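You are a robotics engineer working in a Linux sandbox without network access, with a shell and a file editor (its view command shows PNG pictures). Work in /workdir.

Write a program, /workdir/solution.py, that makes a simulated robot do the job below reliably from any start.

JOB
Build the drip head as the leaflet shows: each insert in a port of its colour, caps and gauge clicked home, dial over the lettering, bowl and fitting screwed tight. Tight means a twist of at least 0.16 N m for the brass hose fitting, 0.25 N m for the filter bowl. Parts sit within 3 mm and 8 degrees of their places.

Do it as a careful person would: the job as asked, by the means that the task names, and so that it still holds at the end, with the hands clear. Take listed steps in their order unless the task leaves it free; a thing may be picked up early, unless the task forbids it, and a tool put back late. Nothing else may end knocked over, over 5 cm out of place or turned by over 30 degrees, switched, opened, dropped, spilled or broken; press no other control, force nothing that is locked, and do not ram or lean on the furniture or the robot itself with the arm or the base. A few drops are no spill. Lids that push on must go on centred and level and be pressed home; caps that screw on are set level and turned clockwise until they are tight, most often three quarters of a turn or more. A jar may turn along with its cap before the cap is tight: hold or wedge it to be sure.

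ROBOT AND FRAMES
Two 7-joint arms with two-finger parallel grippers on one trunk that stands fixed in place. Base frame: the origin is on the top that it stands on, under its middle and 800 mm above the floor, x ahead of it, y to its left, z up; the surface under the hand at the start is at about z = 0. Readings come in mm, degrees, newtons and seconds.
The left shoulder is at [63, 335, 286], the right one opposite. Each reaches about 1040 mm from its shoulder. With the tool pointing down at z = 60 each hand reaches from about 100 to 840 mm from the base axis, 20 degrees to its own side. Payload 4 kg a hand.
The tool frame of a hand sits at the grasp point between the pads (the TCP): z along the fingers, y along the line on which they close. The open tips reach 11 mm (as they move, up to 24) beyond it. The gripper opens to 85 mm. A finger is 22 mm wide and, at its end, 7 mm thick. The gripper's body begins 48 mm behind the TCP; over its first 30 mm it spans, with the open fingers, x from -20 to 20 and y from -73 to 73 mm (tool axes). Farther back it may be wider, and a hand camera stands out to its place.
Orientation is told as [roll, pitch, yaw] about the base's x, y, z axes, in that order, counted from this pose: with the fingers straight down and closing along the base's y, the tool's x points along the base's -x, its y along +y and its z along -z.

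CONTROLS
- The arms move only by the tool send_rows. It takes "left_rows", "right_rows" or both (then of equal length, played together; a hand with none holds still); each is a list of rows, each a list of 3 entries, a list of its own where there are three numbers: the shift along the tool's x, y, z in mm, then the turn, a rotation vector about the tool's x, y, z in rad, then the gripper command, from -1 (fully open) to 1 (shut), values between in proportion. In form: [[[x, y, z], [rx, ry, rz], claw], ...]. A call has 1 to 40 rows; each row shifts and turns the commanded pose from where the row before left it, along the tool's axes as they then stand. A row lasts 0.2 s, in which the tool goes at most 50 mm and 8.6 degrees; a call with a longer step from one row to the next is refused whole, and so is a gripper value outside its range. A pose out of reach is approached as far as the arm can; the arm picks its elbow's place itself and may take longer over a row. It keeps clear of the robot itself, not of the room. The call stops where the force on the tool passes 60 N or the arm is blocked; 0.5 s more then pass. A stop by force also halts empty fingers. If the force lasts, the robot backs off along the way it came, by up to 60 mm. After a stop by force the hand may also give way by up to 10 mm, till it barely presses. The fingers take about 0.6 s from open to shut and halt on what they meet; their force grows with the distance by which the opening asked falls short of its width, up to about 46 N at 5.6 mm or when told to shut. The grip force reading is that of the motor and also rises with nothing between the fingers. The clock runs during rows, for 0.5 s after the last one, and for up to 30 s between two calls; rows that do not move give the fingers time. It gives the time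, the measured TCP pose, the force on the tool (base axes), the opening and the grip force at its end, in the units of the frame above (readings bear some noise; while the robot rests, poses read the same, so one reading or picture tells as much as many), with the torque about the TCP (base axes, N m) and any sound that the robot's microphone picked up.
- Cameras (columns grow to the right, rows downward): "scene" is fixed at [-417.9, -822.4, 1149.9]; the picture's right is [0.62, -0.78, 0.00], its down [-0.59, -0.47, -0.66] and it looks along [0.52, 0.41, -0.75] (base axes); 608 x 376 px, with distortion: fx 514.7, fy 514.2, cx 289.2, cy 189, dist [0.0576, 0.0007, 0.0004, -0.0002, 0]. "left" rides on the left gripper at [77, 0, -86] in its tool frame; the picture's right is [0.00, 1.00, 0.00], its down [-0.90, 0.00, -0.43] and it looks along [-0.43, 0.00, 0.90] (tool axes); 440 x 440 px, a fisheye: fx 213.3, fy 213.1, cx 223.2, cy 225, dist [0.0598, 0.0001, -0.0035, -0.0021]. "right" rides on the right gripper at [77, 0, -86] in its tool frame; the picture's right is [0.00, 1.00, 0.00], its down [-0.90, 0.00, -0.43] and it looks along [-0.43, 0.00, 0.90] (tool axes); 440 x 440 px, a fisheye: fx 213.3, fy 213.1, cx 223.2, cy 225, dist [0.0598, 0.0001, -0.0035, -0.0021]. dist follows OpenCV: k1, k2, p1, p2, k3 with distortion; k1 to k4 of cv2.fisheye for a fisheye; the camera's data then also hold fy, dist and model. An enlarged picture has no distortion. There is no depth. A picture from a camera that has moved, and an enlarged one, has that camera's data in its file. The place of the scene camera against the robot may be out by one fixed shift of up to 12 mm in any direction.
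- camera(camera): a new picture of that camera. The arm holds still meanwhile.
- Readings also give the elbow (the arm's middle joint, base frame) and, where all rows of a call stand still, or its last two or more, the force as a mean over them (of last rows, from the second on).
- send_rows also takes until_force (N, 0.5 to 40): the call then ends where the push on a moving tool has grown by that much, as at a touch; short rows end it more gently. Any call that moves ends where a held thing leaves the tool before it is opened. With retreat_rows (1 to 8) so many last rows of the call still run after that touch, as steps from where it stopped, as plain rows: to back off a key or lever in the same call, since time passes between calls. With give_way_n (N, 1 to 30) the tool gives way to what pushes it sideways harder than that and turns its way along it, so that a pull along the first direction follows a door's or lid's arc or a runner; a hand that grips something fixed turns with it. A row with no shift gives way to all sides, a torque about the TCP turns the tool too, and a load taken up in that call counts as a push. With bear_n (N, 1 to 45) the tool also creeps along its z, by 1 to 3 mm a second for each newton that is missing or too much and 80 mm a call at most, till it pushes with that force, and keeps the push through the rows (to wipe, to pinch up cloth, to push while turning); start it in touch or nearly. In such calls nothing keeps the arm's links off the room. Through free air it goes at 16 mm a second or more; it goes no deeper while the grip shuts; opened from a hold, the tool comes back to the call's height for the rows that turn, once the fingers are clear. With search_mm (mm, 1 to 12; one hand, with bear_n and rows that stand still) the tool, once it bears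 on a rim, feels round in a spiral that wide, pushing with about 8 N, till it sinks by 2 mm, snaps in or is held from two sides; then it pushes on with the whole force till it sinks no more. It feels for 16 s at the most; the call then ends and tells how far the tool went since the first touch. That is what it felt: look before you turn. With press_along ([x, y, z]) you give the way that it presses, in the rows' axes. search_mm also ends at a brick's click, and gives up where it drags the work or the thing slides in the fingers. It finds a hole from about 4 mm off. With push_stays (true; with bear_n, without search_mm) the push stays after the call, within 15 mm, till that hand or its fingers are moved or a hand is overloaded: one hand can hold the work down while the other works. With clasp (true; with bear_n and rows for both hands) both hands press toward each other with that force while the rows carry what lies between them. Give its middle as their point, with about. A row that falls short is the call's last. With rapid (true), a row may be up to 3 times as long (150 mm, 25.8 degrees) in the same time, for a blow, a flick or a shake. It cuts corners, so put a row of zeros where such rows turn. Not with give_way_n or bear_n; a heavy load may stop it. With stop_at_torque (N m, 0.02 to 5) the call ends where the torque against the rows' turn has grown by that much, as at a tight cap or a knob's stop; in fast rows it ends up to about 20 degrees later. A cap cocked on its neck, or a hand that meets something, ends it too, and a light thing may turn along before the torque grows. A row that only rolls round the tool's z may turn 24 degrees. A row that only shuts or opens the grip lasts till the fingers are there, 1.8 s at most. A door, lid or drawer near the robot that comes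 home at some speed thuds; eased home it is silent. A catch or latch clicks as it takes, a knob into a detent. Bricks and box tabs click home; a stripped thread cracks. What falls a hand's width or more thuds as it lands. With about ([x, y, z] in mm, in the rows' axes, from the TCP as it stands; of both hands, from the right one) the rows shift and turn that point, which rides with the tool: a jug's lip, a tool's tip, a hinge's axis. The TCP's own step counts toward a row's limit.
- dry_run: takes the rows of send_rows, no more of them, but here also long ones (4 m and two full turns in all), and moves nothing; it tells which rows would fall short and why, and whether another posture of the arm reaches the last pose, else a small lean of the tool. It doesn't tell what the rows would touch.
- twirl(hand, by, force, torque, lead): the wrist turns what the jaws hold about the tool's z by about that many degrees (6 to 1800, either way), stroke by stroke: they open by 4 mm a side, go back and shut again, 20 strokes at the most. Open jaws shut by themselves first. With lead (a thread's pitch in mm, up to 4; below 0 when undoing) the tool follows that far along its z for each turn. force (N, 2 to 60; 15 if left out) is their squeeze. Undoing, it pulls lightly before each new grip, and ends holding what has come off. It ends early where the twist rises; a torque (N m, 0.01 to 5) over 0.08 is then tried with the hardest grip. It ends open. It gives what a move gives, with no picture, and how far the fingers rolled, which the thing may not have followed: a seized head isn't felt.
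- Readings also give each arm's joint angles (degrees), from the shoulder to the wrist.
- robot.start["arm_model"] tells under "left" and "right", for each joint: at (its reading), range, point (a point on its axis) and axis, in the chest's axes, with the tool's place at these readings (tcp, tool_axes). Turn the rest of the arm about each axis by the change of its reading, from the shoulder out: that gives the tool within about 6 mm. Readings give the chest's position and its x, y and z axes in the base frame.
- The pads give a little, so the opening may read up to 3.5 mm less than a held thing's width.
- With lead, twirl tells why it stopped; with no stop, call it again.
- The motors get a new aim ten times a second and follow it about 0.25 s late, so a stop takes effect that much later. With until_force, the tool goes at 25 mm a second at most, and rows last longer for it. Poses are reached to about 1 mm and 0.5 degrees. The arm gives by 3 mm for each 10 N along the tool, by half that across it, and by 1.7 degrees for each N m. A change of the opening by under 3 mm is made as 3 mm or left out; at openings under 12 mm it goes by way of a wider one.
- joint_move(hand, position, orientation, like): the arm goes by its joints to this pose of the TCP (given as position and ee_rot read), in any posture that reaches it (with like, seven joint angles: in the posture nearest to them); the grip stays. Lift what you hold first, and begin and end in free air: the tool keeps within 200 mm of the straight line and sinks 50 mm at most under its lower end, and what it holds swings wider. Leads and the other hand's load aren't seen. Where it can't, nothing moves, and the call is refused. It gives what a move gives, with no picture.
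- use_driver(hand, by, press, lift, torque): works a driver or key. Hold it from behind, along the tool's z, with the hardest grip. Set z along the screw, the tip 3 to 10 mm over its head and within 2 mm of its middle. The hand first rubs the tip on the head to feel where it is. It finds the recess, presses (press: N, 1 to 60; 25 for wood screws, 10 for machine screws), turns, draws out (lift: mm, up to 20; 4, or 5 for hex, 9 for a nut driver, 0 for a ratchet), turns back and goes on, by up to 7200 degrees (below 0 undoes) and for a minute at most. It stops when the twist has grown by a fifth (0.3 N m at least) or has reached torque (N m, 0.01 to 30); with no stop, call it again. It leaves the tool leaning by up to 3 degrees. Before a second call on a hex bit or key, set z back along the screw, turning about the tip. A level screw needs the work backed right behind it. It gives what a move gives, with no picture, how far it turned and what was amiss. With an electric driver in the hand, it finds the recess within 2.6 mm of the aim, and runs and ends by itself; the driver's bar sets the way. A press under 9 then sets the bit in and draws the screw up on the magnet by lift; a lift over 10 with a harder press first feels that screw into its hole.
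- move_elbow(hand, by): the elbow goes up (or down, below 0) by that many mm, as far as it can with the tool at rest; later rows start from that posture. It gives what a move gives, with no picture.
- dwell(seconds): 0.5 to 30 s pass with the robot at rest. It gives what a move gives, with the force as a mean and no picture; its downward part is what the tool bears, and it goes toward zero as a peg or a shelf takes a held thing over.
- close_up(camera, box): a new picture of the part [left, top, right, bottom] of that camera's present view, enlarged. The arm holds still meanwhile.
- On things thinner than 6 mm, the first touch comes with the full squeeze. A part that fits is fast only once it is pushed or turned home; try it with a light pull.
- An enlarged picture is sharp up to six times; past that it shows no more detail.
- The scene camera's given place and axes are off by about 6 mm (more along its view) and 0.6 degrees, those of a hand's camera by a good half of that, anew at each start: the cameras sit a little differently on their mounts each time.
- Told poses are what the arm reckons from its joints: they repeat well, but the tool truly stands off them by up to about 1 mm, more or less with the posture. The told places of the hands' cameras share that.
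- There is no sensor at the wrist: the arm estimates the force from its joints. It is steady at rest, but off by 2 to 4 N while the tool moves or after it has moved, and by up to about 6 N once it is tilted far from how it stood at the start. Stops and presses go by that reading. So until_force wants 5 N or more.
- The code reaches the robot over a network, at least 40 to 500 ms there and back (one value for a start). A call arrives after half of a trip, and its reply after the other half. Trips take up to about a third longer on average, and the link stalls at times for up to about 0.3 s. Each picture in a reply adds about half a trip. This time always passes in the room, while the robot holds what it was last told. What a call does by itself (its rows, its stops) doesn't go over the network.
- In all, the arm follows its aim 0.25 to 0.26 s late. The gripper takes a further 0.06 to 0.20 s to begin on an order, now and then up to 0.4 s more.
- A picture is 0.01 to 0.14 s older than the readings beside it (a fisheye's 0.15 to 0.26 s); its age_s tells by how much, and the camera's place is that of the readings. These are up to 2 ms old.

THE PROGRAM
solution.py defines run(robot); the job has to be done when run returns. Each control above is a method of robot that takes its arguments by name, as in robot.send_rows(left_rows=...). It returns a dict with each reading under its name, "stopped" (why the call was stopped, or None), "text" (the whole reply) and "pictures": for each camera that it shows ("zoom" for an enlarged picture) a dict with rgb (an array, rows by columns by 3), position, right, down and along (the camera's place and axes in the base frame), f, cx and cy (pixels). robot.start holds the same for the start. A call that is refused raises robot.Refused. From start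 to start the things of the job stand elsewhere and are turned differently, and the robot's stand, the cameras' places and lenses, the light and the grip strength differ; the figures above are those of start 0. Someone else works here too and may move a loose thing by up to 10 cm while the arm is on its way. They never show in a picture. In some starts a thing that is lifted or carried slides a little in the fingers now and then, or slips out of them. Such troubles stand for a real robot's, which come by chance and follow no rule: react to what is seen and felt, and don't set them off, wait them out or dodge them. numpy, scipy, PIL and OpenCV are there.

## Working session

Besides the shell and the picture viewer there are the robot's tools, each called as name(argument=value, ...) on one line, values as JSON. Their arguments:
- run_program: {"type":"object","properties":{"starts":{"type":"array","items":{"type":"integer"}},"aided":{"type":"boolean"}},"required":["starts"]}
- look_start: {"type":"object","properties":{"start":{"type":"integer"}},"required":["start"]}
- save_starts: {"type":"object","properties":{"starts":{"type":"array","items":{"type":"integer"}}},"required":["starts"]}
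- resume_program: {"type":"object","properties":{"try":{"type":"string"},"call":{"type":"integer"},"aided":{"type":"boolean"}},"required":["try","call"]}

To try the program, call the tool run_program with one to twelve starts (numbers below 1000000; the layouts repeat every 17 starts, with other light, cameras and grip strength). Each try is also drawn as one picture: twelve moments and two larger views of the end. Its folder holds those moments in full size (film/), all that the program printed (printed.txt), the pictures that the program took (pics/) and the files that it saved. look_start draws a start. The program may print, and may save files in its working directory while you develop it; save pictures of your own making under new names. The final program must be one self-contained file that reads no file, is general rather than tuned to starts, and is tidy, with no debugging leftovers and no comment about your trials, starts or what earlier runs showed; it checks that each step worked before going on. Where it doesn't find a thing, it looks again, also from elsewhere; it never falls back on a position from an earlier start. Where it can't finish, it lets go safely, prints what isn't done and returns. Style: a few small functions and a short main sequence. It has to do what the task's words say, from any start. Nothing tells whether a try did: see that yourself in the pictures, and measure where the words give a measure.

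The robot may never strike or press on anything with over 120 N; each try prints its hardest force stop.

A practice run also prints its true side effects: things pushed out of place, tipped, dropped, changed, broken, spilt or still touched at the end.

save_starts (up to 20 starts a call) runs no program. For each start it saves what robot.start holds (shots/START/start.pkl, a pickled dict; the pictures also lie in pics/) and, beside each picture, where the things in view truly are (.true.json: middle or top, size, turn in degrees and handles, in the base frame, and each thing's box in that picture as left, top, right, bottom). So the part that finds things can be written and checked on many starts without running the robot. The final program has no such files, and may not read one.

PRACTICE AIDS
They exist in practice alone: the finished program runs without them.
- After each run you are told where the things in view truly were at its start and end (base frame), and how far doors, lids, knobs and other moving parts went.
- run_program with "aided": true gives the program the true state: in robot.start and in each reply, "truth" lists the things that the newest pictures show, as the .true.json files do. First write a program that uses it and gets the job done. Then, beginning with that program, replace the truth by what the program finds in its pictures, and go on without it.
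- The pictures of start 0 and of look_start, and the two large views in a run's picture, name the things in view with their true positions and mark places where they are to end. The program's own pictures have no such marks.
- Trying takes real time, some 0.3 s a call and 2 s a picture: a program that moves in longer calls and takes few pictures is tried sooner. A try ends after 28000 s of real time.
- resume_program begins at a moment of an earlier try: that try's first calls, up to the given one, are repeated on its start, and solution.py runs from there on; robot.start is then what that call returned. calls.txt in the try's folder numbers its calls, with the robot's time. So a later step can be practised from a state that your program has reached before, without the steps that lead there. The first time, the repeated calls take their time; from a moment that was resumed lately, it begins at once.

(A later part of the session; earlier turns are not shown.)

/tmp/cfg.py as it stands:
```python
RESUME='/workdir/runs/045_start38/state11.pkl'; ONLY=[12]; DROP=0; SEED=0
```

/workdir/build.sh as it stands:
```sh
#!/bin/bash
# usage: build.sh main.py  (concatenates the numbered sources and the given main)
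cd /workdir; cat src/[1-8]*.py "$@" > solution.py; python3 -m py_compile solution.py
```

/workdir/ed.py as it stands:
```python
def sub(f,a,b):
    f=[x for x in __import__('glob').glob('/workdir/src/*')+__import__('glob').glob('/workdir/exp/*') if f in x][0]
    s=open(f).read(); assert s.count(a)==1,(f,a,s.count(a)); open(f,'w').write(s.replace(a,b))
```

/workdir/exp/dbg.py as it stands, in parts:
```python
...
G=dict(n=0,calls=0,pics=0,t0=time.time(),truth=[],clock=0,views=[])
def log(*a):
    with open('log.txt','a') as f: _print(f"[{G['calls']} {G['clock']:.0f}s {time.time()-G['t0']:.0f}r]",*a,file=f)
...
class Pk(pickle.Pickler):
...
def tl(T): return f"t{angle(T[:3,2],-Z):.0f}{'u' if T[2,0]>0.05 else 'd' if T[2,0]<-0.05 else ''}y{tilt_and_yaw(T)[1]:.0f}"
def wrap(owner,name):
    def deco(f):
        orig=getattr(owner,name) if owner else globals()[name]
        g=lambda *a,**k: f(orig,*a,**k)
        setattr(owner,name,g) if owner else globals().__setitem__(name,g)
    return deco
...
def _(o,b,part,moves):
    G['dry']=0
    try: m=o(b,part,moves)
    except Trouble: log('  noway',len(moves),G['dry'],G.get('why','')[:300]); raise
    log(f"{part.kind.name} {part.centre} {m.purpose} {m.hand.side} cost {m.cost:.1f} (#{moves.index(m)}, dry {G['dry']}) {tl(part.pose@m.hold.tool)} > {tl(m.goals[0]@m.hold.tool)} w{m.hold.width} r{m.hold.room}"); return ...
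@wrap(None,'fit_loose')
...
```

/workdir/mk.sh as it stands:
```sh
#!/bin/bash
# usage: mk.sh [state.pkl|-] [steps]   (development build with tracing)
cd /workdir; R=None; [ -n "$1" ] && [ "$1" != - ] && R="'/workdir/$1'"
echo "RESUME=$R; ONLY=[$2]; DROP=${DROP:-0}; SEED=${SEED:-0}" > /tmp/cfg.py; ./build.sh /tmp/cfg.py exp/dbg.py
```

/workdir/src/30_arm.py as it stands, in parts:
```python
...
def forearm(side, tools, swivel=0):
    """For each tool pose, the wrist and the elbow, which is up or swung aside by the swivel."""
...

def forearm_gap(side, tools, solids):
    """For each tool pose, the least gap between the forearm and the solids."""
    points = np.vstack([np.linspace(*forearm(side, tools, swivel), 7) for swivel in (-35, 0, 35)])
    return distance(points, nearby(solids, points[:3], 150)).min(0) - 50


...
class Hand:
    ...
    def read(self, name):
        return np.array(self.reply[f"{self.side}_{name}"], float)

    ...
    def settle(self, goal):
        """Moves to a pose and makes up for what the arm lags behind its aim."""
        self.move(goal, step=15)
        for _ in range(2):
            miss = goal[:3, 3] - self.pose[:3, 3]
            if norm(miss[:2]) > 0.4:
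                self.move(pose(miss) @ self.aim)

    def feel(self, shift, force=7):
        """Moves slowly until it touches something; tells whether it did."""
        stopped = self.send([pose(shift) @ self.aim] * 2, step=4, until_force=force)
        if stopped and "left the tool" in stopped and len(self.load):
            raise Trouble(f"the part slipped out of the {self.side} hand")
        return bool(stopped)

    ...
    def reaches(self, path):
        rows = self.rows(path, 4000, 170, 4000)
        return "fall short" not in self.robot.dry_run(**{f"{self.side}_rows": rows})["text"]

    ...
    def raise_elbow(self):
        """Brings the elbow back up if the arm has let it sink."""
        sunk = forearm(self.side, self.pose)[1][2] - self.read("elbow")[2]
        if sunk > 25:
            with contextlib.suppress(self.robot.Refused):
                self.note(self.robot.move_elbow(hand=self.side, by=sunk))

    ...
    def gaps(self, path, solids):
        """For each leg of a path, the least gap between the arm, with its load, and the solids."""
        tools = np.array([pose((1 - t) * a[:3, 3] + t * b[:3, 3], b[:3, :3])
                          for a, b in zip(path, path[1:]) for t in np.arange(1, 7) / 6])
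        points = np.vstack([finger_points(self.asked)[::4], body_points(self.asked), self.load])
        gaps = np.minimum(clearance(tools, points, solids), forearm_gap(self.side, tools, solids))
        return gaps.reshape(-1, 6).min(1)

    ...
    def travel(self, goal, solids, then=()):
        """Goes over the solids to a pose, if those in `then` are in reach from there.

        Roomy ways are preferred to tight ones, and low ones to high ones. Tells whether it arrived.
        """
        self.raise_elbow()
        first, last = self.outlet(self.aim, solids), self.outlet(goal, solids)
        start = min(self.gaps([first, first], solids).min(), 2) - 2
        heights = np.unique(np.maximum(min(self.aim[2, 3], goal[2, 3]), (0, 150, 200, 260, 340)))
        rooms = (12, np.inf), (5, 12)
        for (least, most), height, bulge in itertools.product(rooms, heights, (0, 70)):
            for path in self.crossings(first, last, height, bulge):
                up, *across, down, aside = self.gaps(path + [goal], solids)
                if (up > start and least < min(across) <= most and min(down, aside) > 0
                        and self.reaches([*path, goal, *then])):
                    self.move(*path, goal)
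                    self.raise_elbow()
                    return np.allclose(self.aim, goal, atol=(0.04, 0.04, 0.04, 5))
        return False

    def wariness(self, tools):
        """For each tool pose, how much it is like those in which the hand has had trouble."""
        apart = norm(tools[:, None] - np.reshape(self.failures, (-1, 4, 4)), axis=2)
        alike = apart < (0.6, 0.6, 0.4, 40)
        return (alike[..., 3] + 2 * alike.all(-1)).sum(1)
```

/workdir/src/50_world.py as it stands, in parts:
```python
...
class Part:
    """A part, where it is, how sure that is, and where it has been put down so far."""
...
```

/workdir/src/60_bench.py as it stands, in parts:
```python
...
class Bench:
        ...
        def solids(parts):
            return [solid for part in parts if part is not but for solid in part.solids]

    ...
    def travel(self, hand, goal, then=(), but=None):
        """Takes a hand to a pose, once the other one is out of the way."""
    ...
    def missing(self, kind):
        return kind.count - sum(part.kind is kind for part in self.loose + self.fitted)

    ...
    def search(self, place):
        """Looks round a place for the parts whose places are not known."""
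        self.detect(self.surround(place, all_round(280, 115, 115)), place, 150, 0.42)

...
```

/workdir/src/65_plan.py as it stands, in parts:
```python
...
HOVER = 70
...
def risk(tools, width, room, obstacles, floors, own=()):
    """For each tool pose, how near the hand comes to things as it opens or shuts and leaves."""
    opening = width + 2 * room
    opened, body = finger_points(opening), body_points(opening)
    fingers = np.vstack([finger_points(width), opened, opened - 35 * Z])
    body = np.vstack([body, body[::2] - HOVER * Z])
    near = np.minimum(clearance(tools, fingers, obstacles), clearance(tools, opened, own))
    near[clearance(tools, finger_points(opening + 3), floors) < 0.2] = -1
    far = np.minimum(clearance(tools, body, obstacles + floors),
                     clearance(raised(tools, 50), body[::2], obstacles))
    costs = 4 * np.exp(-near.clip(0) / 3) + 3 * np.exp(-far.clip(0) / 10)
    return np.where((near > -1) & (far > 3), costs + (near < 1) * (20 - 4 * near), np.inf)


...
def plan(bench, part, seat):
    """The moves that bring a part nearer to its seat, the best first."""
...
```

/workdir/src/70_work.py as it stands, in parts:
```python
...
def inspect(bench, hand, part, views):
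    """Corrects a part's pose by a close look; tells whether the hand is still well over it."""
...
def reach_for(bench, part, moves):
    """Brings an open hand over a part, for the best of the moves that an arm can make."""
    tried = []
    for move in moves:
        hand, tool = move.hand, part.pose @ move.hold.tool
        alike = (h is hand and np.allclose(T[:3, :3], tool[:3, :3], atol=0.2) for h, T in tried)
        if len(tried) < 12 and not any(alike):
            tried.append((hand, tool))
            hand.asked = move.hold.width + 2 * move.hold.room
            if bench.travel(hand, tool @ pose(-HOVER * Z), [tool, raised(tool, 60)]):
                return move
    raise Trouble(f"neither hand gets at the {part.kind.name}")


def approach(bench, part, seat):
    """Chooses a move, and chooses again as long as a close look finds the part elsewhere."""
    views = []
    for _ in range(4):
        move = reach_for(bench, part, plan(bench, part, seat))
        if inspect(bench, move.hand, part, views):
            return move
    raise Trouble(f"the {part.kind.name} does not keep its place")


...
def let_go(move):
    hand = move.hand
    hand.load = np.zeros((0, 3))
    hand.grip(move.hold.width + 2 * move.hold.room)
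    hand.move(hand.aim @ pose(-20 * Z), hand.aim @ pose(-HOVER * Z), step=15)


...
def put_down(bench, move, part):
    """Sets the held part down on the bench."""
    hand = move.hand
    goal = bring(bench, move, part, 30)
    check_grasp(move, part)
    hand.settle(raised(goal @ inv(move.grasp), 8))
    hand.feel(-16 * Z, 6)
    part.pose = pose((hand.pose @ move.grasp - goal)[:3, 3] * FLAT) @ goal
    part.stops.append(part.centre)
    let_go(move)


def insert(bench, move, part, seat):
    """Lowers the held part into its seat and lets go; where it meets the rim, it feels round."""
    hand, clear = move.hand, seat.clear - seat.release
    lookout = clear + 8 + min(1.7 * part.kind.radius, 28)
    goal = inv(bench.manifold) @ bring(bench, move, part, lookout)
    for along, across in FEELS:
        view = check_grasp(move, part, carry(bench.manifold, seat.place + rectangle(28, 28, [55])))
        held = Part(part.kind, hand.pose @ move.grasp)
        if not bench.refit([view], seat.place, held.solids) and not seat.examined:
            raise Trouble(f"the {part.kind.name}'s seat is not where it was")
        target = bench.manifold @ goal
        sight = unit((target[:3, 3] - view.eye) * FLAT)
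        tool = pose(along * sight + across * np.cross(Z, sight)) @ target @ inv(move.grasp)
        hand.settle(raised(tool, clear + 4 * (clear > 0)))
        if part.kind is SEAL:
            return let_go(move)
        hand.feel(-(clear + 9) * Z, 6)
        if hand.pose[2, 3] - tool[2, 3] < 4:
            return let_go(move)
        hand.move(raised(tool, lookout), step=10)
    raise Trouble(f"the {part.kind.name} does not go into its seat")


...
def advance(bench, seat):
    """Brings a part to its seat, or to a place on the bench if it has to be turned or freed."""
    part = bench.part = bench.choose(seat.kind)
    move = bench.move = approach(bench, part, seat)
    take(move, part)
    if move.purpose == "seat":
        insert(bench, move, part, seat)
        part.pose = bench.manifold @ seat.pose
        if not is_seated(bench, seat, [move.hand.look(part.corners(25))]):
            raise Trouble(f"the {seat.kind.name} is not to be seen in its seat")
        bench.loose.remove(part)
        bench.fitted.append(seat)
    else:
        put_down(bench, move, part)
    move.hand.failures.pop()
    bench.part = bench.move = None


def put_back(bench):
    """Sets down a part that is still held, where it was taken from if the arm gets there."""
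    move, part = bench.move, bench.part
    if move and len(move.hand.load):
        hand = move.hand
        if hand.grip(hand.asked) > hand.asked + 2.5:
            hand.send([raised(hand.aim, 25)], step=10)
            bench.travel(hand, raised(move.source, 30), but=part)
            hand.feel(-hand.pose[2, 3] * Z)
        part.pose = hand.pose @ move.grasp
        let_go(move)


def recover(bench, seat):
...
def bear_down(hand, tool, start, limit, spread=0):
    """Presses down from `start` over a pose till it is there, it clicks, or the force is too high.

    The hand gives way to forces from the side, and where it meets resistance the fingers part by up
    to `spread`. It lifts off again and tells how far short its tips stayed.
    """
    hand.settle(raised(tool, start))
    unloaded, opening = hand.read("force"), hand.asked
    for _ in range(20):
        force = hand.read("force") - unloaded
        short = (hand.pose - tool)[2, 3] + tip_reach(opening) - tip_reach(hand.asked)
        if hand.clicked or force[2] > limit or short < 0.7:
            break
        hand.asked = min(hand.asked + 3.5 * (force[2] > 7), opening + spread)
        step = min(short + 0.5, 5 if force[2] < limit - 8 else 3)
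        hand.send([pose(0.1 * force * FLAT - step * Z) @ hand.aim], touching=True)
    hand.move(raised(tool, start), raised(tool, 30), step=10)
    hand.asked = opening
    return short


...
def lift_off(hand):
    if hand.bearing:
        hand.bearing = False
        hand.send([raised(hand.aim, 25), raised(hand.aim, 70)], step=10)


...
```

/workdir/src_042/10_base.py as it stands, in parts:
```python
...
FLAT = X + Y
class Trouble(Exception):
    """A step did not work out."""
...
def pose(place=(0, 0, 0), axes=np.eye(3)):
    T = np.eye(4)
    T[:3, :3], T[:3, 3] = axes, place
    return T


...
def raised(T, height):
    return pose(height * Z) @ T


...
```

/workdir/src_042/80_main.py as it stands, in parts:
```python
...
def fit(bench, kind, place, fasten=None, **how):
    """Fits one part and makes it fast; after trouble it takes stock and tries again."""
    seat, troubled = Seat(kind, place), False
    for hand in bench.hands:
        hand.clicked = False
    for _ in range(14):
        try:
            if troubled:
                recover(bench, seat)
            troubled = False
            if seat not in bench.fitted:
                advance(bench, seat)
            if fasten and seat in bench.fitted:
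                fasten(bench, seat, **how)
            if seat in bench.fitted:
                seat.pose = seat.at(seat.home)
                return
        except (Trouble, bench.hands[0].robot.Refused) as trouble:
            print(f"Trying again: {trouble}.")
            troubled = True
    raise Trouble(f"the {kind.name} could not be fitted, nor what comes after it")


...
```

View /workdir/v/a.png

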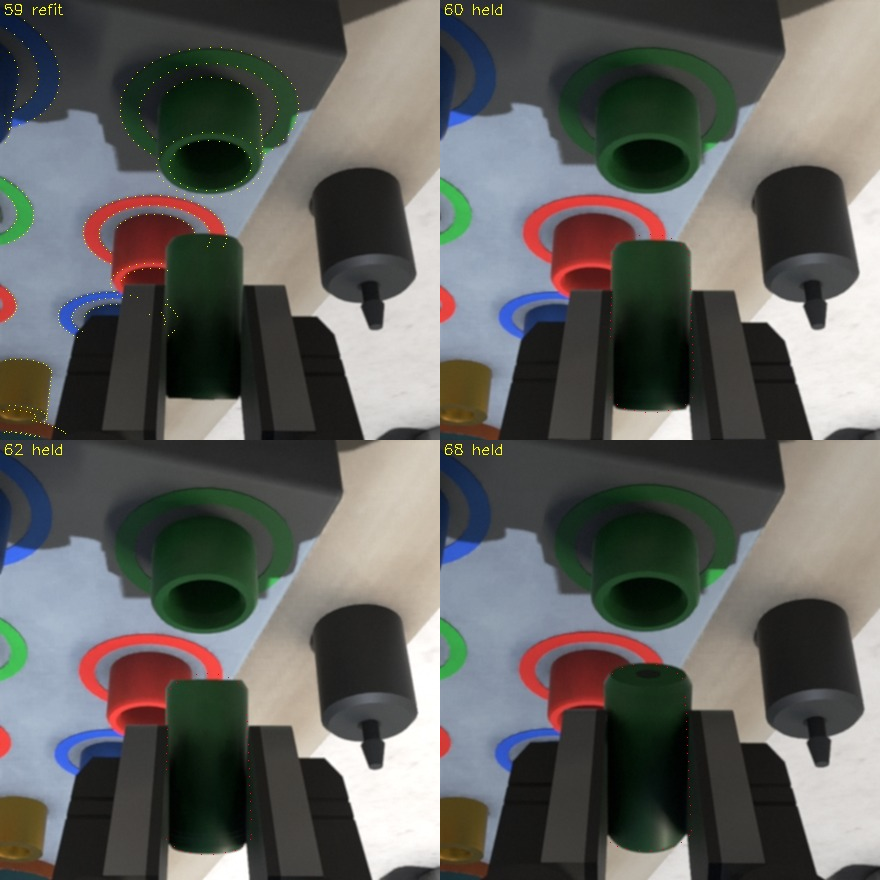

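```bash
cd /workdir && rm -rf src_045 && cp -r src src_045 && cat > /tmp/p.py <<'E'
import sys; sys.path.insert(0,'/workdir')
from ed import sub
sub('65_','''    body = np.vstack([body, body[::2] - HOVER * Z])
''','''    outer = body[norm(body[:, :2], axis=1) > 50]
    body = np.vstack([body, *[outer - back * Z for back in np.linspace(0, HOVER, 4)[1:]]])
''')
sub('30_','''def forearm_gap(side, tools, solids):
    """For each tool pose, the least gap between the forearm and the solids."""
    points = np.vstack([np.linspace(*forearm(side, tools, swivel), 7) for swivel in (-35, 0, 35)])
''','''def forearm_gap(side, tools, solids, swivels=(-35, 0, 35)):
    """For each tool pose, the least gap between the forearm and the solids."""
    points = np.vstack([np.linspace(*forearm(side, tools, swivel), 7) for swivel in swivels])
''')
sub('30_','''                up, *across, down, aside = self.gaps(path + [goal], solids)
                if (up > start and least < min(across) <= most and min(down, aside) > 0
                        and self.reaches([*path, goal, *then])):
                    self.move(*path, goal)
                    self.raise_elbow()
                    return np.allclose(self.aim, goal, atol=(0.04, 0.04, 0.04, 5))
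        return False
''','''                up, *across, down, aside = self.gaps(path + [goal], solids)
                across.extend(forearm_gap(self.side, np.array(path[2:-1]), solids, (-65, 65)))
                if (up > start and least < min(across) <= most and min(down, aside) > 0
                        and self.reaches([*path, goal, *then])):
                    self.follow([*path, goal])
                    return np.allclose(self.aim, goal, atol=(0.04, 0.04, 0.04, 5))
        return False

    def follow(self, path):
        """Moves along a way; the elbow is raised at its end, and before the wrist goes low."""
        low = forearm(self.side, path[-1])[0][2] < 330
        for stretch in (path[:-2], path[-2:]) if low else [path]:
            self.move(*stretch)
            self.raise_elbow()
''')
sub('30_','(alike[..., 3] + 2 * alike.all(-1))','(alike[..., 3] + 3 * alike.all(-1))')
sub('70_','''for the best of the moves that an arm can make."""''','''for the best of the moves that an arm can make, if any."""''')
sub('70_','''                return move
    raise Trouble(f"neither hand gets at the {part.kind.name}")
''','''                return move
            hand.failures.append(tool)
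    return None
''')
sub('70_','''    """Chooses a move, and chooses again as long as a close look finds the part elsewhere."""
    views = []
    for _ in range(4):
        move = reach_for(bench, part, plan(bench, part, seat))
        if inspect(bench, move.hand, part, views):
            return move
    raise Trouble(f"the {part.kind.name} does not keep its place")
''','''    """Chooses a move, and again if no arm can make it or a close look finds the part elsewhere."""
    views = []
    for _ in range(7):
        moves = plan(bench, part, seat)
        if not moves:
            break
        move = reach_for(bench, part, moves)
        if move and inspect(bench, move.hand, part, views):
            return move
    raise Trouble(f"neither hand gets at the {part.kind.name}")
''')
sub('70_','''    hand.settle(raised(goal @ inv(move.grasp), 8))
    hand.feel(-16 * Z, 6)
    part.pose = pose((hand.pose @ move.grasp - goal)[:3, 3] * FLAT) @ goal
    part.stops.append(part.centre)
    let_go(move)
''','''    hand.settle(raised(goal @ inv(move.grasp), 30))
    hand.feel(-38 * Z, 6)
    miss = (hand.pose @ move.grasp - goal)[:3, 3]
    part.pose = pose(miss * FLAT) @ goal
    part.stops.append(part.centre)
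    if miss[2] > 8:
        raise Trouble(f"something lies where the {part.kind.name} was to be put down")
    let_go(move)
''')
sub('70_','tool[2, 3] < 4:','tool[2, 3] < min(4, clear / 3):')
sub('70_','''    """Sets down a part that is still held, where it was taken from if the arm gets there."""
    move, part = bench.move, bench.part
''','''    """Sets down a part that is still held; tells whether it is back where it was taken from."""
    move, part, back = bench.move, bench.part, False
''')
sub('70_','''            bench.travel(hand, raised(move.source, 30), but=part)
''','''            back = bench.travel(hand, raised(move.source, 30), but=part)
''')
sub('70_','''        part.pose = hand.pose @ move.grasp
        let_go(move)
''','''        part.pose = hand.pose @ move.grasp
        let_go(move)
    return back
''')
sub('70_','''    put_back(bench)
    lift_off(bench.hands[1])
    if seat in bench.fitted:
''','''    back = put_back(bench)
    lift_off(bench.hands[1])
    if seat in bench.fitted:
''')
sub('70_','''        bench.loose.remove(part)
        bench.doubted.append(part)
        if bench.missing(part.kind):
            bench.search(part.centre)
''','''        bench.doubted.append(Part(part.kind, part.pose))
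        if not back:
            bench.loose.remove(part)
            if bench.missing(part.kind):
                bench.search(part.centre)
''')
sub('80_','range(14)','range(20)')
s=open('exp/dbg.py').read()
s=s.replace("""    try: m=o(b,part,moves)
    except Trouble: log('  noway',len(moves),G['dry'],G.get('why','')[:300]); raise
""","""    m=o(b,part,moves)
    if not m: log('  noway',len(moves),G['dry'],moves[0].purpose,moves[0].hand.side,tl(part.pose@moves[0].hold.tool),G.get('why','')[:130] if G['dry'] else ''); return m
""")
s+='''
@wrap(None,'bring')
def _(o,b,m,part,h):
    G['dry']=0; G['why']=''; g=None
    try: g=o(b,m,part,h); return g
    finally:
        k=[i for i,x in enumerate(m.goals) if g is not None and np.allclose(x,g)]
        if k!=[0]:
            log('  bring',k,'of',len(m.goals),'dry',G['dry'],G['why'][:200].replace('\\n',' '))
            if g is None and G.get('colours'): Pk(open(f"bring{G['calls']:04d}.pkl",'wb')).dump((G['calls'],G.get('step',0),G['colours'],{**b.__dict__,'move':dict(m.__dict__,hold=m.hold.__dict__)}))
'''
open('exp/dbg.py','w').write(s)
E
python3 /tmp/p.py && ./mk.sh runs/045_start38/state11.pkl 12,13 && awk 'length>100' src/*.py
```

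```text
(no output)
```

resume_program(try="045_start38", call=505, aided=true)

```text
start 38: the program ran to its end; ended at 1604 s after 152 calls; force stops 0; side effects: none; picture: runs/047_start38/film.png
truly, at the start (base frame, mm): red flow insert middle [278.0, -411.0, 27.0], turned -23.0 degrees; green flow insert middle [397.0, -422.0, 27.0], turned 6.0 degrees; blue flow insert middle [350.0, -575.0, 14.0], turned 114.0 degrees; blue flow insert middle [200.0, -463.0, 27.0], turned 109.0 degrees; red flow insert middle [193.0, -562.0, 14.0], turned 104.0 degrees; green flow insert middle [312.0, -405.0, 27.0], turned 66.0 degrees; inlet strainer middle [137.0, 24.0, 14.0], turned 117.0 degrees; orange seal middle [298.0, 145.0, 24.0], turned -90.0 degrees; filter screen middle [211.0, 56.0, 38.0], turned -10.0 degrees; barbed cap middle [138.0, 83.0, 14.0], turned -139.0 degrees; barbed cap middle [388.0, -323.0, 27.0], turned 49.0 degrees; barbed cap middle [145.0, -552.0, 14.0], turned -86.0 degrees; barbed cap middle [312.0, -453.0, 27.0], turned -52.0 degrees; barbed cap middle [367.0, -535.0, 14.0], turned 7.0 degrees; barbed cap middle [114.0, -400.0, 14.0], turned -3.0 degrees; brass hose fitting middle [192.0, 292.0, 17.0], turned -100.0 degrees
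truly, at the end (base frame, mm): red flow insert middle [323.0, -207.0, 63.0], turned 82.0 degrees; blue flow insert middle [324.0, -307.0, 63.0], turned 38.0 degrees; blue flow insert middle [273.0, -207.0, 63.0], turned 124.0 degrees; green flow insert middle [323.0, -257.0, 63.0], turned 110.0 degrees; barbed cap middle [274.0, -307.0, 73.0], turned 18.0 degrees; barbed cap middle [392.0, -322.0, 27.0], turned 4.0 degrees; barbed cap middle [145.0, -552.0, 14.0], turned -86.0 degrees; barbed cap middle [313.0, -455.0, 27.0], turned -94.0 degrees; barbed cap middle [273.0, -257.0, 73.0], turned 33.0 degrees; barbed cap middle [114.0, -400.0, 14.0], turned -3.0 degrees; brass hose fitting middle [297.0, -13.0, 78.0], turned 97.0 degrees; filter bowl middle [297.0, -83.0, 93.0], turned 148.0 degrees; pressure gauge middle [286.0, 211.0, 17.0], turned 70.0 degrees; small spray bottle trigger middle [280.0, -614.0, 180.0], turned to -0.0 degrees (shut 0.0, open 20.0); small spray bottle middle [270.0, -585.0, 112.0], turned 110.0 degrees; grow bag rim middle [129.0, 936.0, 193.0]
truly, parts that move: small spray bottle trigger turns from 0 (shut) to 20 (open) degrees: -0 at the start, -0 to -0 on the way, -0 at the end
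```

```bash
cd /workdir && grep -a "MOVED\|Trying\|bring\|noway\|cap \[\|/38\|DONE\|elbow" runs/047_start38/log.txt | sed -E 's/ [0-9]+s ([0-9]+r)\]/ \1]/; s/  +/ /g; s/side \[[^]]*\] //' | cut -c1-240 | head -40
```

```text
[508 11r] elbow right swivel 31 sunk 36 wrist z 403 -> 10 sunk 4 tool moved 0.3 None
[508 11r] cap [143.2 87.7 14. ] lay right cost 11.3 (#0, dry 0) t11uy42 > t10uy-30 w28 r7
[522 37r] feel True went 30.7/38 F [0.7 0.2 1.5]
[526 50r] cap [217.8 80.9 27. ] lay right cost 16.1 (#0, dry 0) t10dy-30 > t10dy-75 w28 r7
[538 77r] feel True went 31.0/38 F [-0.4 -0.6 1.1]
[542 88r] cap [287.1 66.7 27. ] stand right cost 17.8 (#0, dry 0) t30dy-75 > t60uy180 w28 r7
[549 99r] elbow right swivel -28 sunk 29 wrist z 480 -> -11 sunk 5 tool moved 0.3 None
[552 110r] cap [287.2 67.7 26.9] stand right cost 17.8 (#0, dry 0) t30dy-75 > t60uy180 w28 r7
[562 144r] elbow right swivel 47 sunk 77 wrist z 305 -> 8 sunk 2 tool moved 0.3 None
[563 148r] bring [3] of 10 dry 0 
[568 158r] feel True went 29.7/38 F [ 0.9 0.4 -2.2]
[573 178r] cap [117.8 -54.5 16.5] seat right cost 2.2 (#0, dry 0) t10dy-165 > t10dy-179 w28 r7
[603 247r] DONE 12 cap
[607 282r] cap [ 360.2 -534.7 13.9] lay right cost 15.2 (#0, dry 0) t20dy-84 > t20dy-105 w47.0 r7
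[617 310r] elbow right swivel 30 sunk 40 wrist z 352 -> 11 sunk 5 tool moved 0.2 None
[622 320r] feel True went 30.8/38 F [-0.3 0.6 -0.9]
[627 331r] elbow right swivel 31 sunk 43 wrist z 350 -> 30 sunk 41 tool moved 0.1 None
[629 334r] elbow right swivel 32 sunk 47 wrist z 269 -> 8 sunk 3 tool moved 0.1 None
[629 334r] cap [ 108. -159.8 14. ] seat right cost 5.8 (#0, dry 0) t50uy-15 > t40dy-135 w28 r7
[637 346r] elbow right swivel 24 sunk 26 wrist z 274 -> 8 sunk 3 tool moved 0.3 None
[640 358r] elbow right swivel -25 sunk 26 wrist z 379 -> -11 sunk 5 tool moved 0.2 None
[655 394r] DONE 13 cap
```

```bash
cd /workdir && cat > /tmp/p.py <<'E'
import sys; sys.path.insert(0,'/workdir')
from ed import sub
sub('65_','''    easy = np.argsort(costs)[:min(np.isfinite(costs).sum(), 60)]
''','''    costs[forearm_gap(hand.side, tools, bench.scenery) < 5] = np.inf
    easy = np.argsort(costs)[:min(np.isfinite(costs).sum(), 60)]
''')
E
cp -r src /tmp/src_a; python3 /tmp/p.py; cat t41.py; SRC=/tmp/src_a timeout 250 python3 t41.py 38 2>&1 | cut -c1-130 | tail -14; timeout 250 python3 t41.py 38 2>&1 | cut -c1-130 | tail -14
```

```text
from t8 import *
for s in sys.argv[1:]:
    b=load(f'exp/b{s}.pkl'); b.lay_out(b.origin); print('start',s)
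    for p in b.loose:
        c=carry(inv(b.origin),[p.centre])[0]
        if c[1]<-330 and c[0]>-20 or c[0]>70 and c[1]<0 or p.centre[0]<100: show(b,p,Seat(p.kind,PORTS[1] if p.kind is CAP or 'insert' in p.kind.name else INLET))
Traceback (most recent call last):
  File "/workdir/t41.py", line 1, in <module>
    from t8 import *
  File "/workdir/t8.py", line 3, in <module>
    g=lib(); globals().update(g)
  File "/workdir/offl.py", line 32, in lib
    g=_lib(); g['KINDS']=[g[k] for k in 'SEAL STRAINER SCREEN FITTING BOWL CAP GAUGE'.split()]+list(g['INSERTS'].values()); return
                          ~^^^
KeyError: 'SEAL'
start 38
blue insert [ 351. -575.   14.] | 56 3.6s ['seat right 4.1 hold1.2 t30dy120>t30dy-180 [ 273. -257.]']
green insert [ 398. -421.   27.] | 185 3.5s ['seat right 1.9 hold1.1 t10dy15>t10dy-135 [ 273. -257.]']
cap [ 360. -535.   14.] _ 152 15.8s ['lay right 15.1 hold3.0 t20dy-84>t20dy-105 [  92. -155.]']
cap [ 390. -329.   27.] _ 53 2.3s ['lay right 13.6 hold0.0 t10dy94>t10dy-90 [297.  82.]']
```

```bash
cd /workdir && SRC=src_045 timeout 250 python3 t41.py 38 34 2>&1 | cut -c1-130 | tail -14; timeout 250 python3 t41.py 34 2>&1 | cut -c1-130 | tail -8; ./mk.sh -
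```

```text
start 38
blue insert [ 351. -575.   14.] | 31 2.7s ['seat right 3.3 hold1.2 t20dy-105>t20dy-180 [ 273. -257.]']
green insert [ 398. -421.   27.] | 197 2.7s ['seat right 1.9 hold1.1 t10dy15>t10dy-165 [ 273. -257.]']
cap [ 360. -535.   14.] _ 165 9.9s ['lay right 15.1 hold3.0 t20dy-84>t20dy-105 [  92. -155.]']
cap [ 390. -329.   27.] _ 66 1.7s ['lay right 13.6 hold0.0 t10dy94>t10dy-90 [297.  82.]']
start 34
green insert [ 379. -540.    9.] _ 39 0.7s ['seat right 3.6 hold1.2 t18dy-80>t40uy105 [ 273. -256.]']
blue insert [ 401. -367.   27.] | 190 2.4s ['seat right 2.3 hold1.1 t10uy-180>t10uy60 [ 273. -256.]']
start 34
green insert [ 379. -540.    9.] _ 34 0.9s ['seat right 3.6 hold1.2 t18dy-80>t40uy105 [ 273. -256.]']
blue insert [ 401. -367.   27.] | 190 3.8s ['seat right 2.3 hold1.1 t10uy-180>t10uy60 [ 273. -256.]']
```

run_program(starts=[51,53,57,61,67,52,54,58], aided=true)

```text
start 51: the program ran to its end; ended at 2938 s after 1417 calls; force stops 0; side effects: none; picture: runs/048_start51/film.png
truly, at the start (base frame, mm): red flow insert middle [249.0, -427.0, 27.0], turned -33.0 degrees; green flow insert middle [190.0, -524.0, 14.0], turned -43.0 degrees; blue flow insert middle [400.0, -368.0, 27.0], turned 155.0 degrees; blue flow insert middle [288.0, -469.0, 27.0], turned -151.0 degrees; red flow insert middle [213.0, -480.0, 27.0], turned 80.0 degrees; green flow insert middle [379.0, -540.0, 7.0], turned -179.0 degrees; inlet strainer middle [244.0, 93.0, 27.0], turned -161.0 degrees; orange seal middle [298.0, 145.0, 24.0], turned -90.0 degrees; filter screen middle [203.0, -18.0, 38.0], turned -13.0 degrees; barbed cap middle [108.0, -423.0, 14.0], turned 23.0 degrees; barbed cap middle [205.0, -243.0, 37.0],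 turned -90.0 degrees; barbed cap middle [256.0, -386.0, 27.0], turned -13.0 degrees; barbed cap middle [181.0, -563.0, 14.0], turned 58.0 degrees; barbed cap middle [165.0, -466.0, 15.0], turned -102.0 degrees; barbed cap middle [141.0, -515.0, 14.0], turned 8.0 degrees; brass hose fitting middle [167.0, 206.0, 17.0], turned -72.0 degrees
truly, at the end (base frame, mm): red flow insert middle [325.0, -207.0, 63.0], turned 108.0 degrees; blue flow insert middle [323.0, -308.0, 63.0], turned -56.0 degrees; blue flow insert middle [275.0, -207.0, 63.0], turned -136.0 degrees; red flow insert middle [220.0, -185.0, 20.0], turned 50.0 degrees; green flow insert middle [274.0, -307.0, 63.0], turned 121.0 degrees; inlet strainer middle [302.0, -13.0, 63.0], turned 171.0 degrees; orange seal middle [301.0, -83.0, 52.0], turned 61.0 degrees; filter screen middle [301.0, -83.0, 92.0], turned 75.0 degrees; barbed cap middle [325.0, -207.0, 73.0], turned 80.0 degrees; barbed cap middle [273.0, -307.0, 73.0], turned 0.0 degrees; barbed cap middle [275.0, -207.0, 73.0], turned -11.0 degrees; barbed cap middle [274.0, -257.0, 73.0], turned 176.0 degrees; barbed cap middle [324.0, -257.0, 73.0], turned -115.0 degrees; barbed cap middle [323.0, -307.0, 73.0], turned 121.0 degrees; brass hose fitting middle [302.0, -13.0, 78.0], turned -128.0 degrees; filter bowl middle [301.0, -83.0, 92.0], turned 21.0 degrees
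Trying again: the fingers did not close on the green insert.
Trying again: the fingers did not close on the cap.
Trying again: neither hand gets at the cap.

start 53: the program ran to its end; ended at 2136 s after 965 calls; force stops 0; side effects: none; picture: runs/048_start53/film.png
truly, at the start (base frame, mm): red flow insert middle [356.0, -737.0, 14.0], turned -43.0 degrees; green flow insert middle [271.0, -565.0, 27.0], turned 117.0 degrees; blue flow insert middle [210.0, -674.0, 27.0], turned -128.0 degrees; blue flow insert middle [176.0, -671.0, 14.0], turned -89.0 degrees; red flow insert middle [321.0, -566.0, 27.0], turned -88.0 degrees; green flow insert middle [395.0, -608.0, 27.0], turned 40.0 degrees; inlet strainer middle [257.0, 43.0, 14.0], turned 179.0 degrees; orange seal middle [298.0, -55.0, 24.0], turned -90.0 degrees; filter screen middle [217.0, -237.0, 38.0], turned 4.0 degrees; barbed cap middle [278.0, -634.0, 27.0], turned 32.0 degrees; barbed cap middle [152.0, -708.0, 14.0], turned 12.0 degrees; barbed cap middle [234.0, -576.0, 27.0], turned 29.0 degrees; barbed cap middle [115.0, -660.0, 14.0], turned -84.0 degrees; barbed cap middle [223.0, -331.0, 27.0], turned -9.0 degrees; barbed cap middle [188.0, -755.0, 14.0], turned 106.0 degrees; brass hose fitting middle [205.0, -20.0, 30.0], turned 51.0 degrees
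truly, at the end (base frame, mm): red flow insert middle [274.0, -457.0, 63.0], turned 138.0 degrees; green flow insert middle [324.0, -457.0, 63.0], turned -61.0 degrees; blue flow insert middle [274.0, -407.0, 63.0], turned 80.0 degrees; blue flow insert middle [324.0, -507.0, 63.0], turned 14.0 degrees; red flow insert middle [324.0, -407.0, 63.0], turned -148.0 degrees; green flow insert middle [274.0, -507.0, 63.0], turned 97.0 degrees; inlet strainer middle [299.0, -213.0, 63.0], turned 30.0 degrees; orange seal middle [300.0, -283.0, 52.0], turned -92.0 degrees; filter screen middle [299.0, -283.0, 92.0], turned -55.0 degrees; barbed cap middle [274.0, -457.0, 73.0], turned -99.0 degrees; barbed cap middle [324.0, -507.0, 73.0], turned -58.0 degrees; barbed cap middle [324.0, -457.0, 73.0], turned -10.0 degrees; barbed cap middle [274.0, -507.0, 73.0], turned -136.0 degrees; barbed cap middle [324.0, -407.0, 73.0], turned 20.0 degrees; barbed cap middle [274.0, -407.0, 73.0], turned 40.0 degrees; brass hose fitting middle [299.0, -213.0, 78.0], turned -89.0 degrees
Trying again: the fingers did not close on the bowl.

start 57: the program ran to its end; ended at 2603 s after 1230 calls; force stops 0; side effects: none; picture: runs/048_start57/film.png
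truly, at the start (base frame, mm): red flow insert middle [113.0, -687.0, 14.0], turned -126.0 degrees; green flow insert middle [292.0, -631.0, 27.0], turned 41.0 degrees; blue flow insert middle [312.0, -559.0, 27.0], turned -171.0 degrees; blue flow insert middle [220.0, -700.0, 27.0], turned -48.0 degrees; red flow insert middle [192.0, -634.0, 27.0], turned 110.0 degrees; green flow insert middle [261.0, -579.0, 27.0], turned 130.0 degrees; orange seal middle [298.0, -55.0, 24.0], turned -90.0 degrees; filter screen middle [236.0, 48.0, 25.0], turned -160.0 degrees; barbed cap middle [205.0, -385.0, 37.0], turned -90.0 degrees; barbed cap middle [353.0, -724.0, 14.0], turned -75.0 degrees; barbed cap middle [339.0, -637.0, 27.0], turned -2.0 degrees; barbed cap middle [270.0, -693.0, 27.0], turned 28.0 degrees; barbed cap middle [369.0, -759.0, 14.0], turned -164.0 degrees; barbed cap middle [179.0, -753.0, 14.0], turned -148.0 degrees; brass hose fitting middle [152.0, 12.0, 17.0], turned 130.0 degrees; filter bowl middle [144.0, -140.0, 26.0], turned 145.0 degrees
truly, at the end (base frame, mm): orange seal middle [299.0, -283.0, 52.0], turned 59.0 degrees; filter screen middle [299.0, -283.0, 92.0], turned -145.0 degrees; barbed cap middle [274.0, -507.0, 73.0], turned 180.0 degrees; barbed cap middle [324.0, -407.0, 73.0], turned -11.0 degrees; barbed cap middle [274.0, -407.0, 73.0], turned -102.0 degrees; barbed cap middle [324.0, -507.0, 73.0], turned -100.0 degrees; barbed cap middle [324.0, -457.0, 73.0], turned 83.0 degrees; barbed cap middle [274.0, -457.0, 73.0], turned 103.0 degrees; brass hose fitting middle [299.0, -213.0, 78.0], turned -84.0 degrees; filter bowl middle [299.0, -283.0, 92.0], turned 162.0 degrees; pressure gauge middle [299.0,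 -359.0, 84.0], turned -90.0 degrees; grow bag rim middle [129.0, 736.0, 193.0]; small spray bottle trigger middle [280.0, -814.0, 180.0], turned to -0.0 degrees (shut 0.0, open 20.0); small spray bottle middle [270.0, -785.0, 112.0], turned 110.0 degrees; open grow bag middle [129.0, 736.0, 77.0], turned -90.0 degrees; blueberry plant middle [550.0, 721.0, 260.0], turned -90.0 degrees
truly, parts that move: small spray bottle trigger turns from 0 (shut) to 20 (open) degrees: -0 at the start, -0 to -0 on the way, -0 at the end
Trying again: the left arm was stopped: stopped in row 5 (left hand): the held thing left the tool; the commanded pose is now the measured one.
Trying again: the right arm was stopped: stopped in row 9 (right hand): the held thing left the tool; the commanded pose is now the measured one.
Trying again: the red insert is not to be seen in its seat.
Trying again: the right arm was stopped: stopped in row 8 (right hand): the held thing left the tool; the commanded pose is now the measured one.

start 61: the program ran to its end; ended at 2415 s after 1030 calls; force stops 0; side effects: none; picture: runs/048_start61/film.png
truly, at the start (base frame, mm): red flow insert middle [374.0, -765.0, 14.0], turned 177.0 degrees; green flow insert middle [278.0, -593.0, 27.0], turned -124.0 degrees; blue flow insert middle [153.0, -665.0, 7.0], turned 83.0 degrees; blue flow insert middle [240.0, -638.0, 27.0], turned 163.0 degrees; red flow insert middle [190.0, -767.0, 14.0], turned -167.0 degrees; green flow insert middle [174.0, -730.0, 14.0], turned 126.0 degrees; inlet strainer middle [209.0, -96.0, 27.0], turned -109.0 degrees; orange seal middle [298.0, -55.0, 24.0], turned -90.0 degrees; filter screen middle [314.0, -138.0, 38.0], turned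 157.0 degrees; barbed cap middle [218.0, -326.0, 27.0], turned -85.0 degrees; barbed cap middle [205.0, -443.0, 37.0], turned -90.0 degrees; barbed cap middle [137.0, -619.0, 14.0], turned 159.0 degrees; barbed cap middle [103.0, -669.0, 14.0], turned -177.0 degrees; barbed cap middle [268.0, -700.0, 27.0], turned -155.0 degrees; barbed cap middle [329.0, -584.0, 27.0], turned 56.0 degrees; brass hose fitting middle [135.0, -13.0, 17.0], turned -38.0 degrees
truly, at the end (base frame, mm): red flow insert middle [273.0, -457.0, 63.0], turned 105.0 degrees; green flow insert middle [324.0, -458.0, 63.0], turned -124.0 degrees; blue flow insert middle [324.0, -507.0, 63.0], turned 128.0 degrees; blue flow insert middle [274.0, -407.0, 63.0], turned 103.0 degrees; red flow insert middle [324.0, -407.0, 63.0], turned 44.0 degrees; green flow insert middle [273.0, -507.0, 63.0], turned -128.0 degrees; inlet strainer middle [299.0, -213.0, 63.0], turned 175.0 degrees; orange seal middle [299.0, -283.0, 52.0], turned -45.0 degrees; filter screen middle [300.0, -283.0, 92.0], turned -142.0 degrees; barbed cap middle [324.0, -407.0, 73.0], turned 49.0 degrees; barbed cap middle [273.0, -507.0, 73.0], turned 150.0 degrees; barbed cap middle [323.0, -507.0, 73.0], turned -76.0 degrees; barbed cap middle [274.0, -407.0, 73.0], turned -20.0 degrees; barbed cap middle [324.0, -457.0, 73.0], turned 71.0 degrees; barbed cap middle [274.0, -457.0, 73.0], turned 48.0 degrees; brass hose fitting middle [300.0, -213.0, 78.0], turned 6.0 degrees
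Trying again: the right arm was stopped: stopped in row 5 (right hand): the held thing left the tool; the commanded pose is now the measured one.

start 67: the program ran to its end; ended at 2145 s after 883 calls; force stops 0; side effects: none; picture: runs/048_start67/film.png
truly, at the start (base frame, mm): red flow insert middle [156.0, -747.0, 14.0], turned 19.0 degrees; green flow insert middle [351.0, -678.0, 27.0], turned -93.0 degrees; blue flow insert middle [332.0, -618.0, 27.0], turned -40.0 degrees; blue flow insert middle [114.0, -626.0, 14.0], turned 68.0 degrees; red flow insert middle [311.0, -689.0, 27.0], turned 168.0 degrees; green flow insert middle [289.0, -582.0, 27.0], turned -161.0 degrees; inlet strainer middle [246.0, 27.0, 14.0], turned -144.0 degrees; orange seal middle [298.0, -55.0, 24.0], turned -90.0 degrees; filter screen middle [201.0, -208.0, 38.0], turned 179.0 degrees; barbed cap middle [296.0, -149.0, 27.0], turned -27.0 degrees; barbed cap middle [205.0, -443.0, 37.0], turned -90.0 degrees; barbed cap middle [268.0, -691.0, 27.0], turned -2.0 degrees; barbed cap middle [156.0, -641.0, 14.0], turned 170.0 degrees; barbed cap middle [374.0, -737.0, 14.0], turned 77.0 degrees; barbed cap middle [390.0, -562.0, 27.0], turned -98.0 degrees; brass hose fitting middle [82.0, -14.0, 17.0], turned 3.0 degrees
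truly, at the end (base frame, mm): blue flow insert middle [274.0, -407.0, 63.0], turned -115.0 degrees; inlet strainer middle [298.0, -213.0, 63.0], turned -142.0 degrees; orange seal middle [298.0, -283.0, 52.0], turned -75.0 degrees; filter screen middle [299.0, -283.0, 92.0], turned 119.0 degrees; barbed cap middle [324.0, -407.0, 73.0], turned 41.0 degrees; barbed cap middle [274.0, -457.0, 73.0], turned 180.0 degrees; barbed cap middle [324.0, -457.0, 73.0], turned -26.0 degrees; barbed cap middle [274.0, -507.0, 73.0], turned -130.0 degrees; barbed cap middle [274.0, -407.0, 73.0], turned -75.0 degrees; barbed cap middle [324.0, -507.0, 73.0], turned 83.0 degrees; brass hose fitting middle [298.0, -213.0, 78.0], turned -54.0 degrees; filter bowl middle [298.0, -283.0, 93.0], turned 104.0 degrees; pressure gauge middle [299.0, -359.0, 84.0], turned -90.0 degrees; small spray bottle middle [270.0, -785.0, 112.0], turned 110.0 degrees; blueberry plant middle [550.0, 721.0, 260.0], turned -90.0 degrees; black nursery pot middle [533.0, 733.0, 93.0], turned -38.0 degrees

start 52: the program ran to its end; ended at 2915 s after 1514 calls; force stops 0; side effects: none; picture: runs/048_start52/film.png
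truly, at the start (base frame, mm): red flow insert middle [381.0, -336.0, 27.0], turned -70.0 degrees; green flow insert middle [169.0, -462.0, 14.0], turned 89.0 degrees; blue flow insert middle [384.0, -243.0, 27.0], turned -1.0 degrees; blue flow insert middle [339.0, -283.0, 27.0], turned 105.0 degrees; red flow insert middle [162.0, -356.0, 14.0], turned 18.0 degrees; green flow insert middle [393.0, -449.0, 14.0], turned 45.0 degrees; inlet strainer middle [194.0, 198.0, 27.0], turned 96.0 degrees; orange seal middle [298.0, 245.0, 24.0], turned -90.0 degrees; filter screen middle [240.0, 193.0, 38.0], turned 25.0 degrees; barbed cap middle [241.0, 264.0, 27.0], turned 17.0 degrees; barbed cap middle [129.0, 146.0, 14.0], turned 30.0 degrees; barbed cap middle [150.0, -414.0, 14.0], turned -37.0 degrees; barbed cap middle [210.0, -360.0, 27.0], turned 43.0 degrees; barbed cap middle [286.0, -323.0, 27.0], turned 86.0 degrees; barbed cap middle [341.0, -339.0, 27.0], turned 99.0 degrees; brass hose fitting middle [214.0, 332.0, 17.0], turned 10.0 degrees
truly, at the end (base frame, mm): red flow insert middle [323.0, -107.0, 63.0], turned -56.0 degrees; green flow insert middle [323.0, -157.0, 63.0], turned -24.0 degrees; blue flow insert middle [273.0, -107.0, 63.0], turned 104.0 degrees; blue flow insert middle [323.0, -207.0, 63.0], turned 13.0 degrees; red flow insert middle [274.0, -157.0, 63.0], turned 86.0 degrees; green flow insert middle [274.0, -208.0, 63.0], turned -57.0 degrees; inlet strainer middle [298.0, 87.0, 63.0], turned 8.0 degrees; orange seal middle [298.0, 17.0, 52.0], turned 59.0 degrees; filter screen middle [298.0, 17.0, 92.0], turned 13.0 degrees; barbed cap middle [273.0, -107.0, 73.0], turned -105.0 degrees; barbed cap middle [274.0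, -207.0, 73.0], turned 164.0 degrees; barbed cap middle [323.0, -107.0, 73.0], turned 61.0 degrees; barbed cap middle [274.0, -157.0, 73.0], turned 58.0 degrees; barbed cap middle [324.0, -157.0, 73.0], turned 117.0 degrees; barbed cap middle [324.0, -207.0, 73.0], turned -3.0 degrees; brass hose fitting middle [298.0, 87.0, 78.0], turned 25.0 degrees
Trying again: the green insert is not to be seen in its seat.
Trying again: the right arm cannot bring the cap where it has to go.
Trying again: the fingers did not close on the cap.

start 54: the program ran to its end; ended at 2336 s after 1144 calls; force stops 0; side effects: none; picture: runs/048_start54/film.png
truly, at the start (base frame, mm): red flow insert middle [365.0, -389.0, 27.0], turned -118.0 degrees; green flow insert middle [283.0, -378.0, 27.0], turned 28.0 degrees; blue flow insert middle [332.0, -402.0, 27.0], turned 69.0 degrees; blue flow insert middle [131.0, -394.0, 14.0], turned 2.0 degrees; red flow insert middle [381.0, -444.0, 27.0], turned -59.0 degrees; green flow insert middle [385.0, -521.0, 14.0], turned 133.0 degrees; inlet strainer middle [125.0, 24.0, 14.0], turned -50.0 degrees; orange seal middle [298.0, 145.0, 24.0], turned -90.0 degrees; filter screen middle [205.0, 94.0, 38.0], turned -46.0 degrees; barbed cap middle [229.0, -372.0, 27.0], turned 14.0 degrees; barbed cap middle [205.0, -243.0, 37.0], turned -90.0 degrees; barbed cap middle [283.0, -417.0, 27.0], turned 179.0 degrees; barbed cap middle [178.0, -564.0, 14.0], turned 152.0 degrees; barbed cap middle [128.0, -457.0, 14.0], turned 33.0 degrees; barbed cap middle [261.0, -483.0, 27.0], turned -114.0 degrees; brass hose fitting middle [246.0, 232.0, 17.0], turned 22.0 degrees
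truly, at the end (base frame, mm): red flow insert middle [324.0, -208.0, 63.0], turned -165.0 degrees; green flow insert middle [324.0, -258.0, 63.0], turned 132.0 degrees; blue flow insert middle [324.0, -308.0, 63.0], turned 25.0 degrees; blue flow insert middle [274.0, -208.0, 63.0], turned -73.0 degrees; red flow insert middle [274.0, -258.0, 63.0], turned -134.0 degrees; green flow insert middle [274.0, -308.0, 63.0], turned 30.0 degrees; inlet strainer middle [298.0, -14.0, 63.0], turned 8.0 degrees; orange seal middle [299.0, -85.0, 52.0], turned -40.0 degrees; filter screen middle [299.0, -84.0, 92.0], turned -45.0 degrees; barbed cap middle [274.0, -208.0, 73.0], turned 139.0 degrees; barbed cap middle [324.0, -258.0, 73.0], turned 135.0 degrees; barbed cap middle [324.0, -308.0, 73.0], turned 132.0 degrees; barbed cap middle [274.0, -308.0, 73.0], turned -52.0 degrees; barbed cap middle [324.0, -208.0, 73.0], turned -153.0 degrees; barbed cap middle [274.0, -258.0, 73.0], turned -6.0 degrees; brass hose fitting middle [298.0, -14.0, 78.0], turned -19.0 degrees
Trying again: the seal is not to be seen in its seat.
Trying again: the right arm was stopped: stopped in row 10 (right hand): the held thing left the tool; the commanded pose is now the measured one.

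start 58: the program ran to its end; ended at 2396 s after 976 calls; force stops 0; side effects: none; picture: runs/048_start58/film.png
truly, at the start (base frame, mm): red flow insert middle [358.0, -353.0, 14.0], turned -83.0 degrees; green flow insert middle [373.0, -207.0, 27.0], turned -169.0 degrees; blue flow insert middle [178.0, -344.0, 14.0], turned -147.0 degrees; blue flow insert middle [359.0, -326.0, 14.0], turned -95.0 degrees; red flow insert middle [217.0, -207.0, 27.0], turned -48.0 degrees; green flow insert middle [364.0, -170.0, 27.0], turned 37.0 degrees; inlet strainer middle [256.0, 259.0, 27.0], turned 33.0 degrees; orange seal middle [298.0, 345.0, 24.0], turned -90.0 degrees; filter screen middle [151.0, 259.0, 25.0], turned -36.0 degrees; barbed cap middle [205.0, 15.0, 37.0], turned -90.0 degrees; barbed cap middle [207.0, 151.0, 27.0], turned -24.0 degrees; barbed cap middle [308.0, -217.0, 27.0], turned -12.0 degrees; barbed cap middle [248.0, -261.0, 27.0], turned 11.0 degrees; barbed cap middle [130.0, -254.0, 14.0], turned -163.0 degrees; barbed cap middle [387.0, -251.0, 27.0], turned -23.0 degrees; brass hose fitting middle [147.0, 430.0, 17.0], turned 150.0 degrees
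truly, at the end (base frame, mm): red flow insert middle [323.0, -8.0, 63.0], turned -156.0 degrees; green flow insert middle [323.0, -57.0, 63.0], turned -33.0 degrees; blue flow insert middle [273.0, -8.0, 63.0], turned -72.0 degrees; blue flow insert middle [324.0, -107.0, 63.0], turned 160.0 degrees; red flow insert middle [273.0, -58.0, 63.0], turned -77.0 degrees; green flow insert middle [274.0, -108.0, 63.0], turned 37.0 degrees; inlet strainer middle [296.0, 186.0, 63.0], turned 34.0 degrees; orange seal middle [297.0, 116.0, 52.0], turned -165.0 degrees; filter screen middle [297.0, 116.0, 92.0], turned -79.0 degrees; barbed cap middle [324.0, -108.0, 73.0], turned 90.0 degrees; barbed cap middle [323.0, -8.0, 73.0], turned 71.0 degrees; barbed cap middle [273.0, -58.0, 73.0], turned 133.0 degrees; barbed cap middle [273.0, -8.0, 73.0], turned 118.0 degrees; barbed cap middle [274.0, -108.0, 73.0], turned 130.0 degrees; barbed cap middle [323.0, -58.0, 73.0], turned 93.0 degrees; brass hose fitting middle [296.0, 186.0, 78.0], turned 2.0 degrees
Trying again: the cap is not where it was seen.
```

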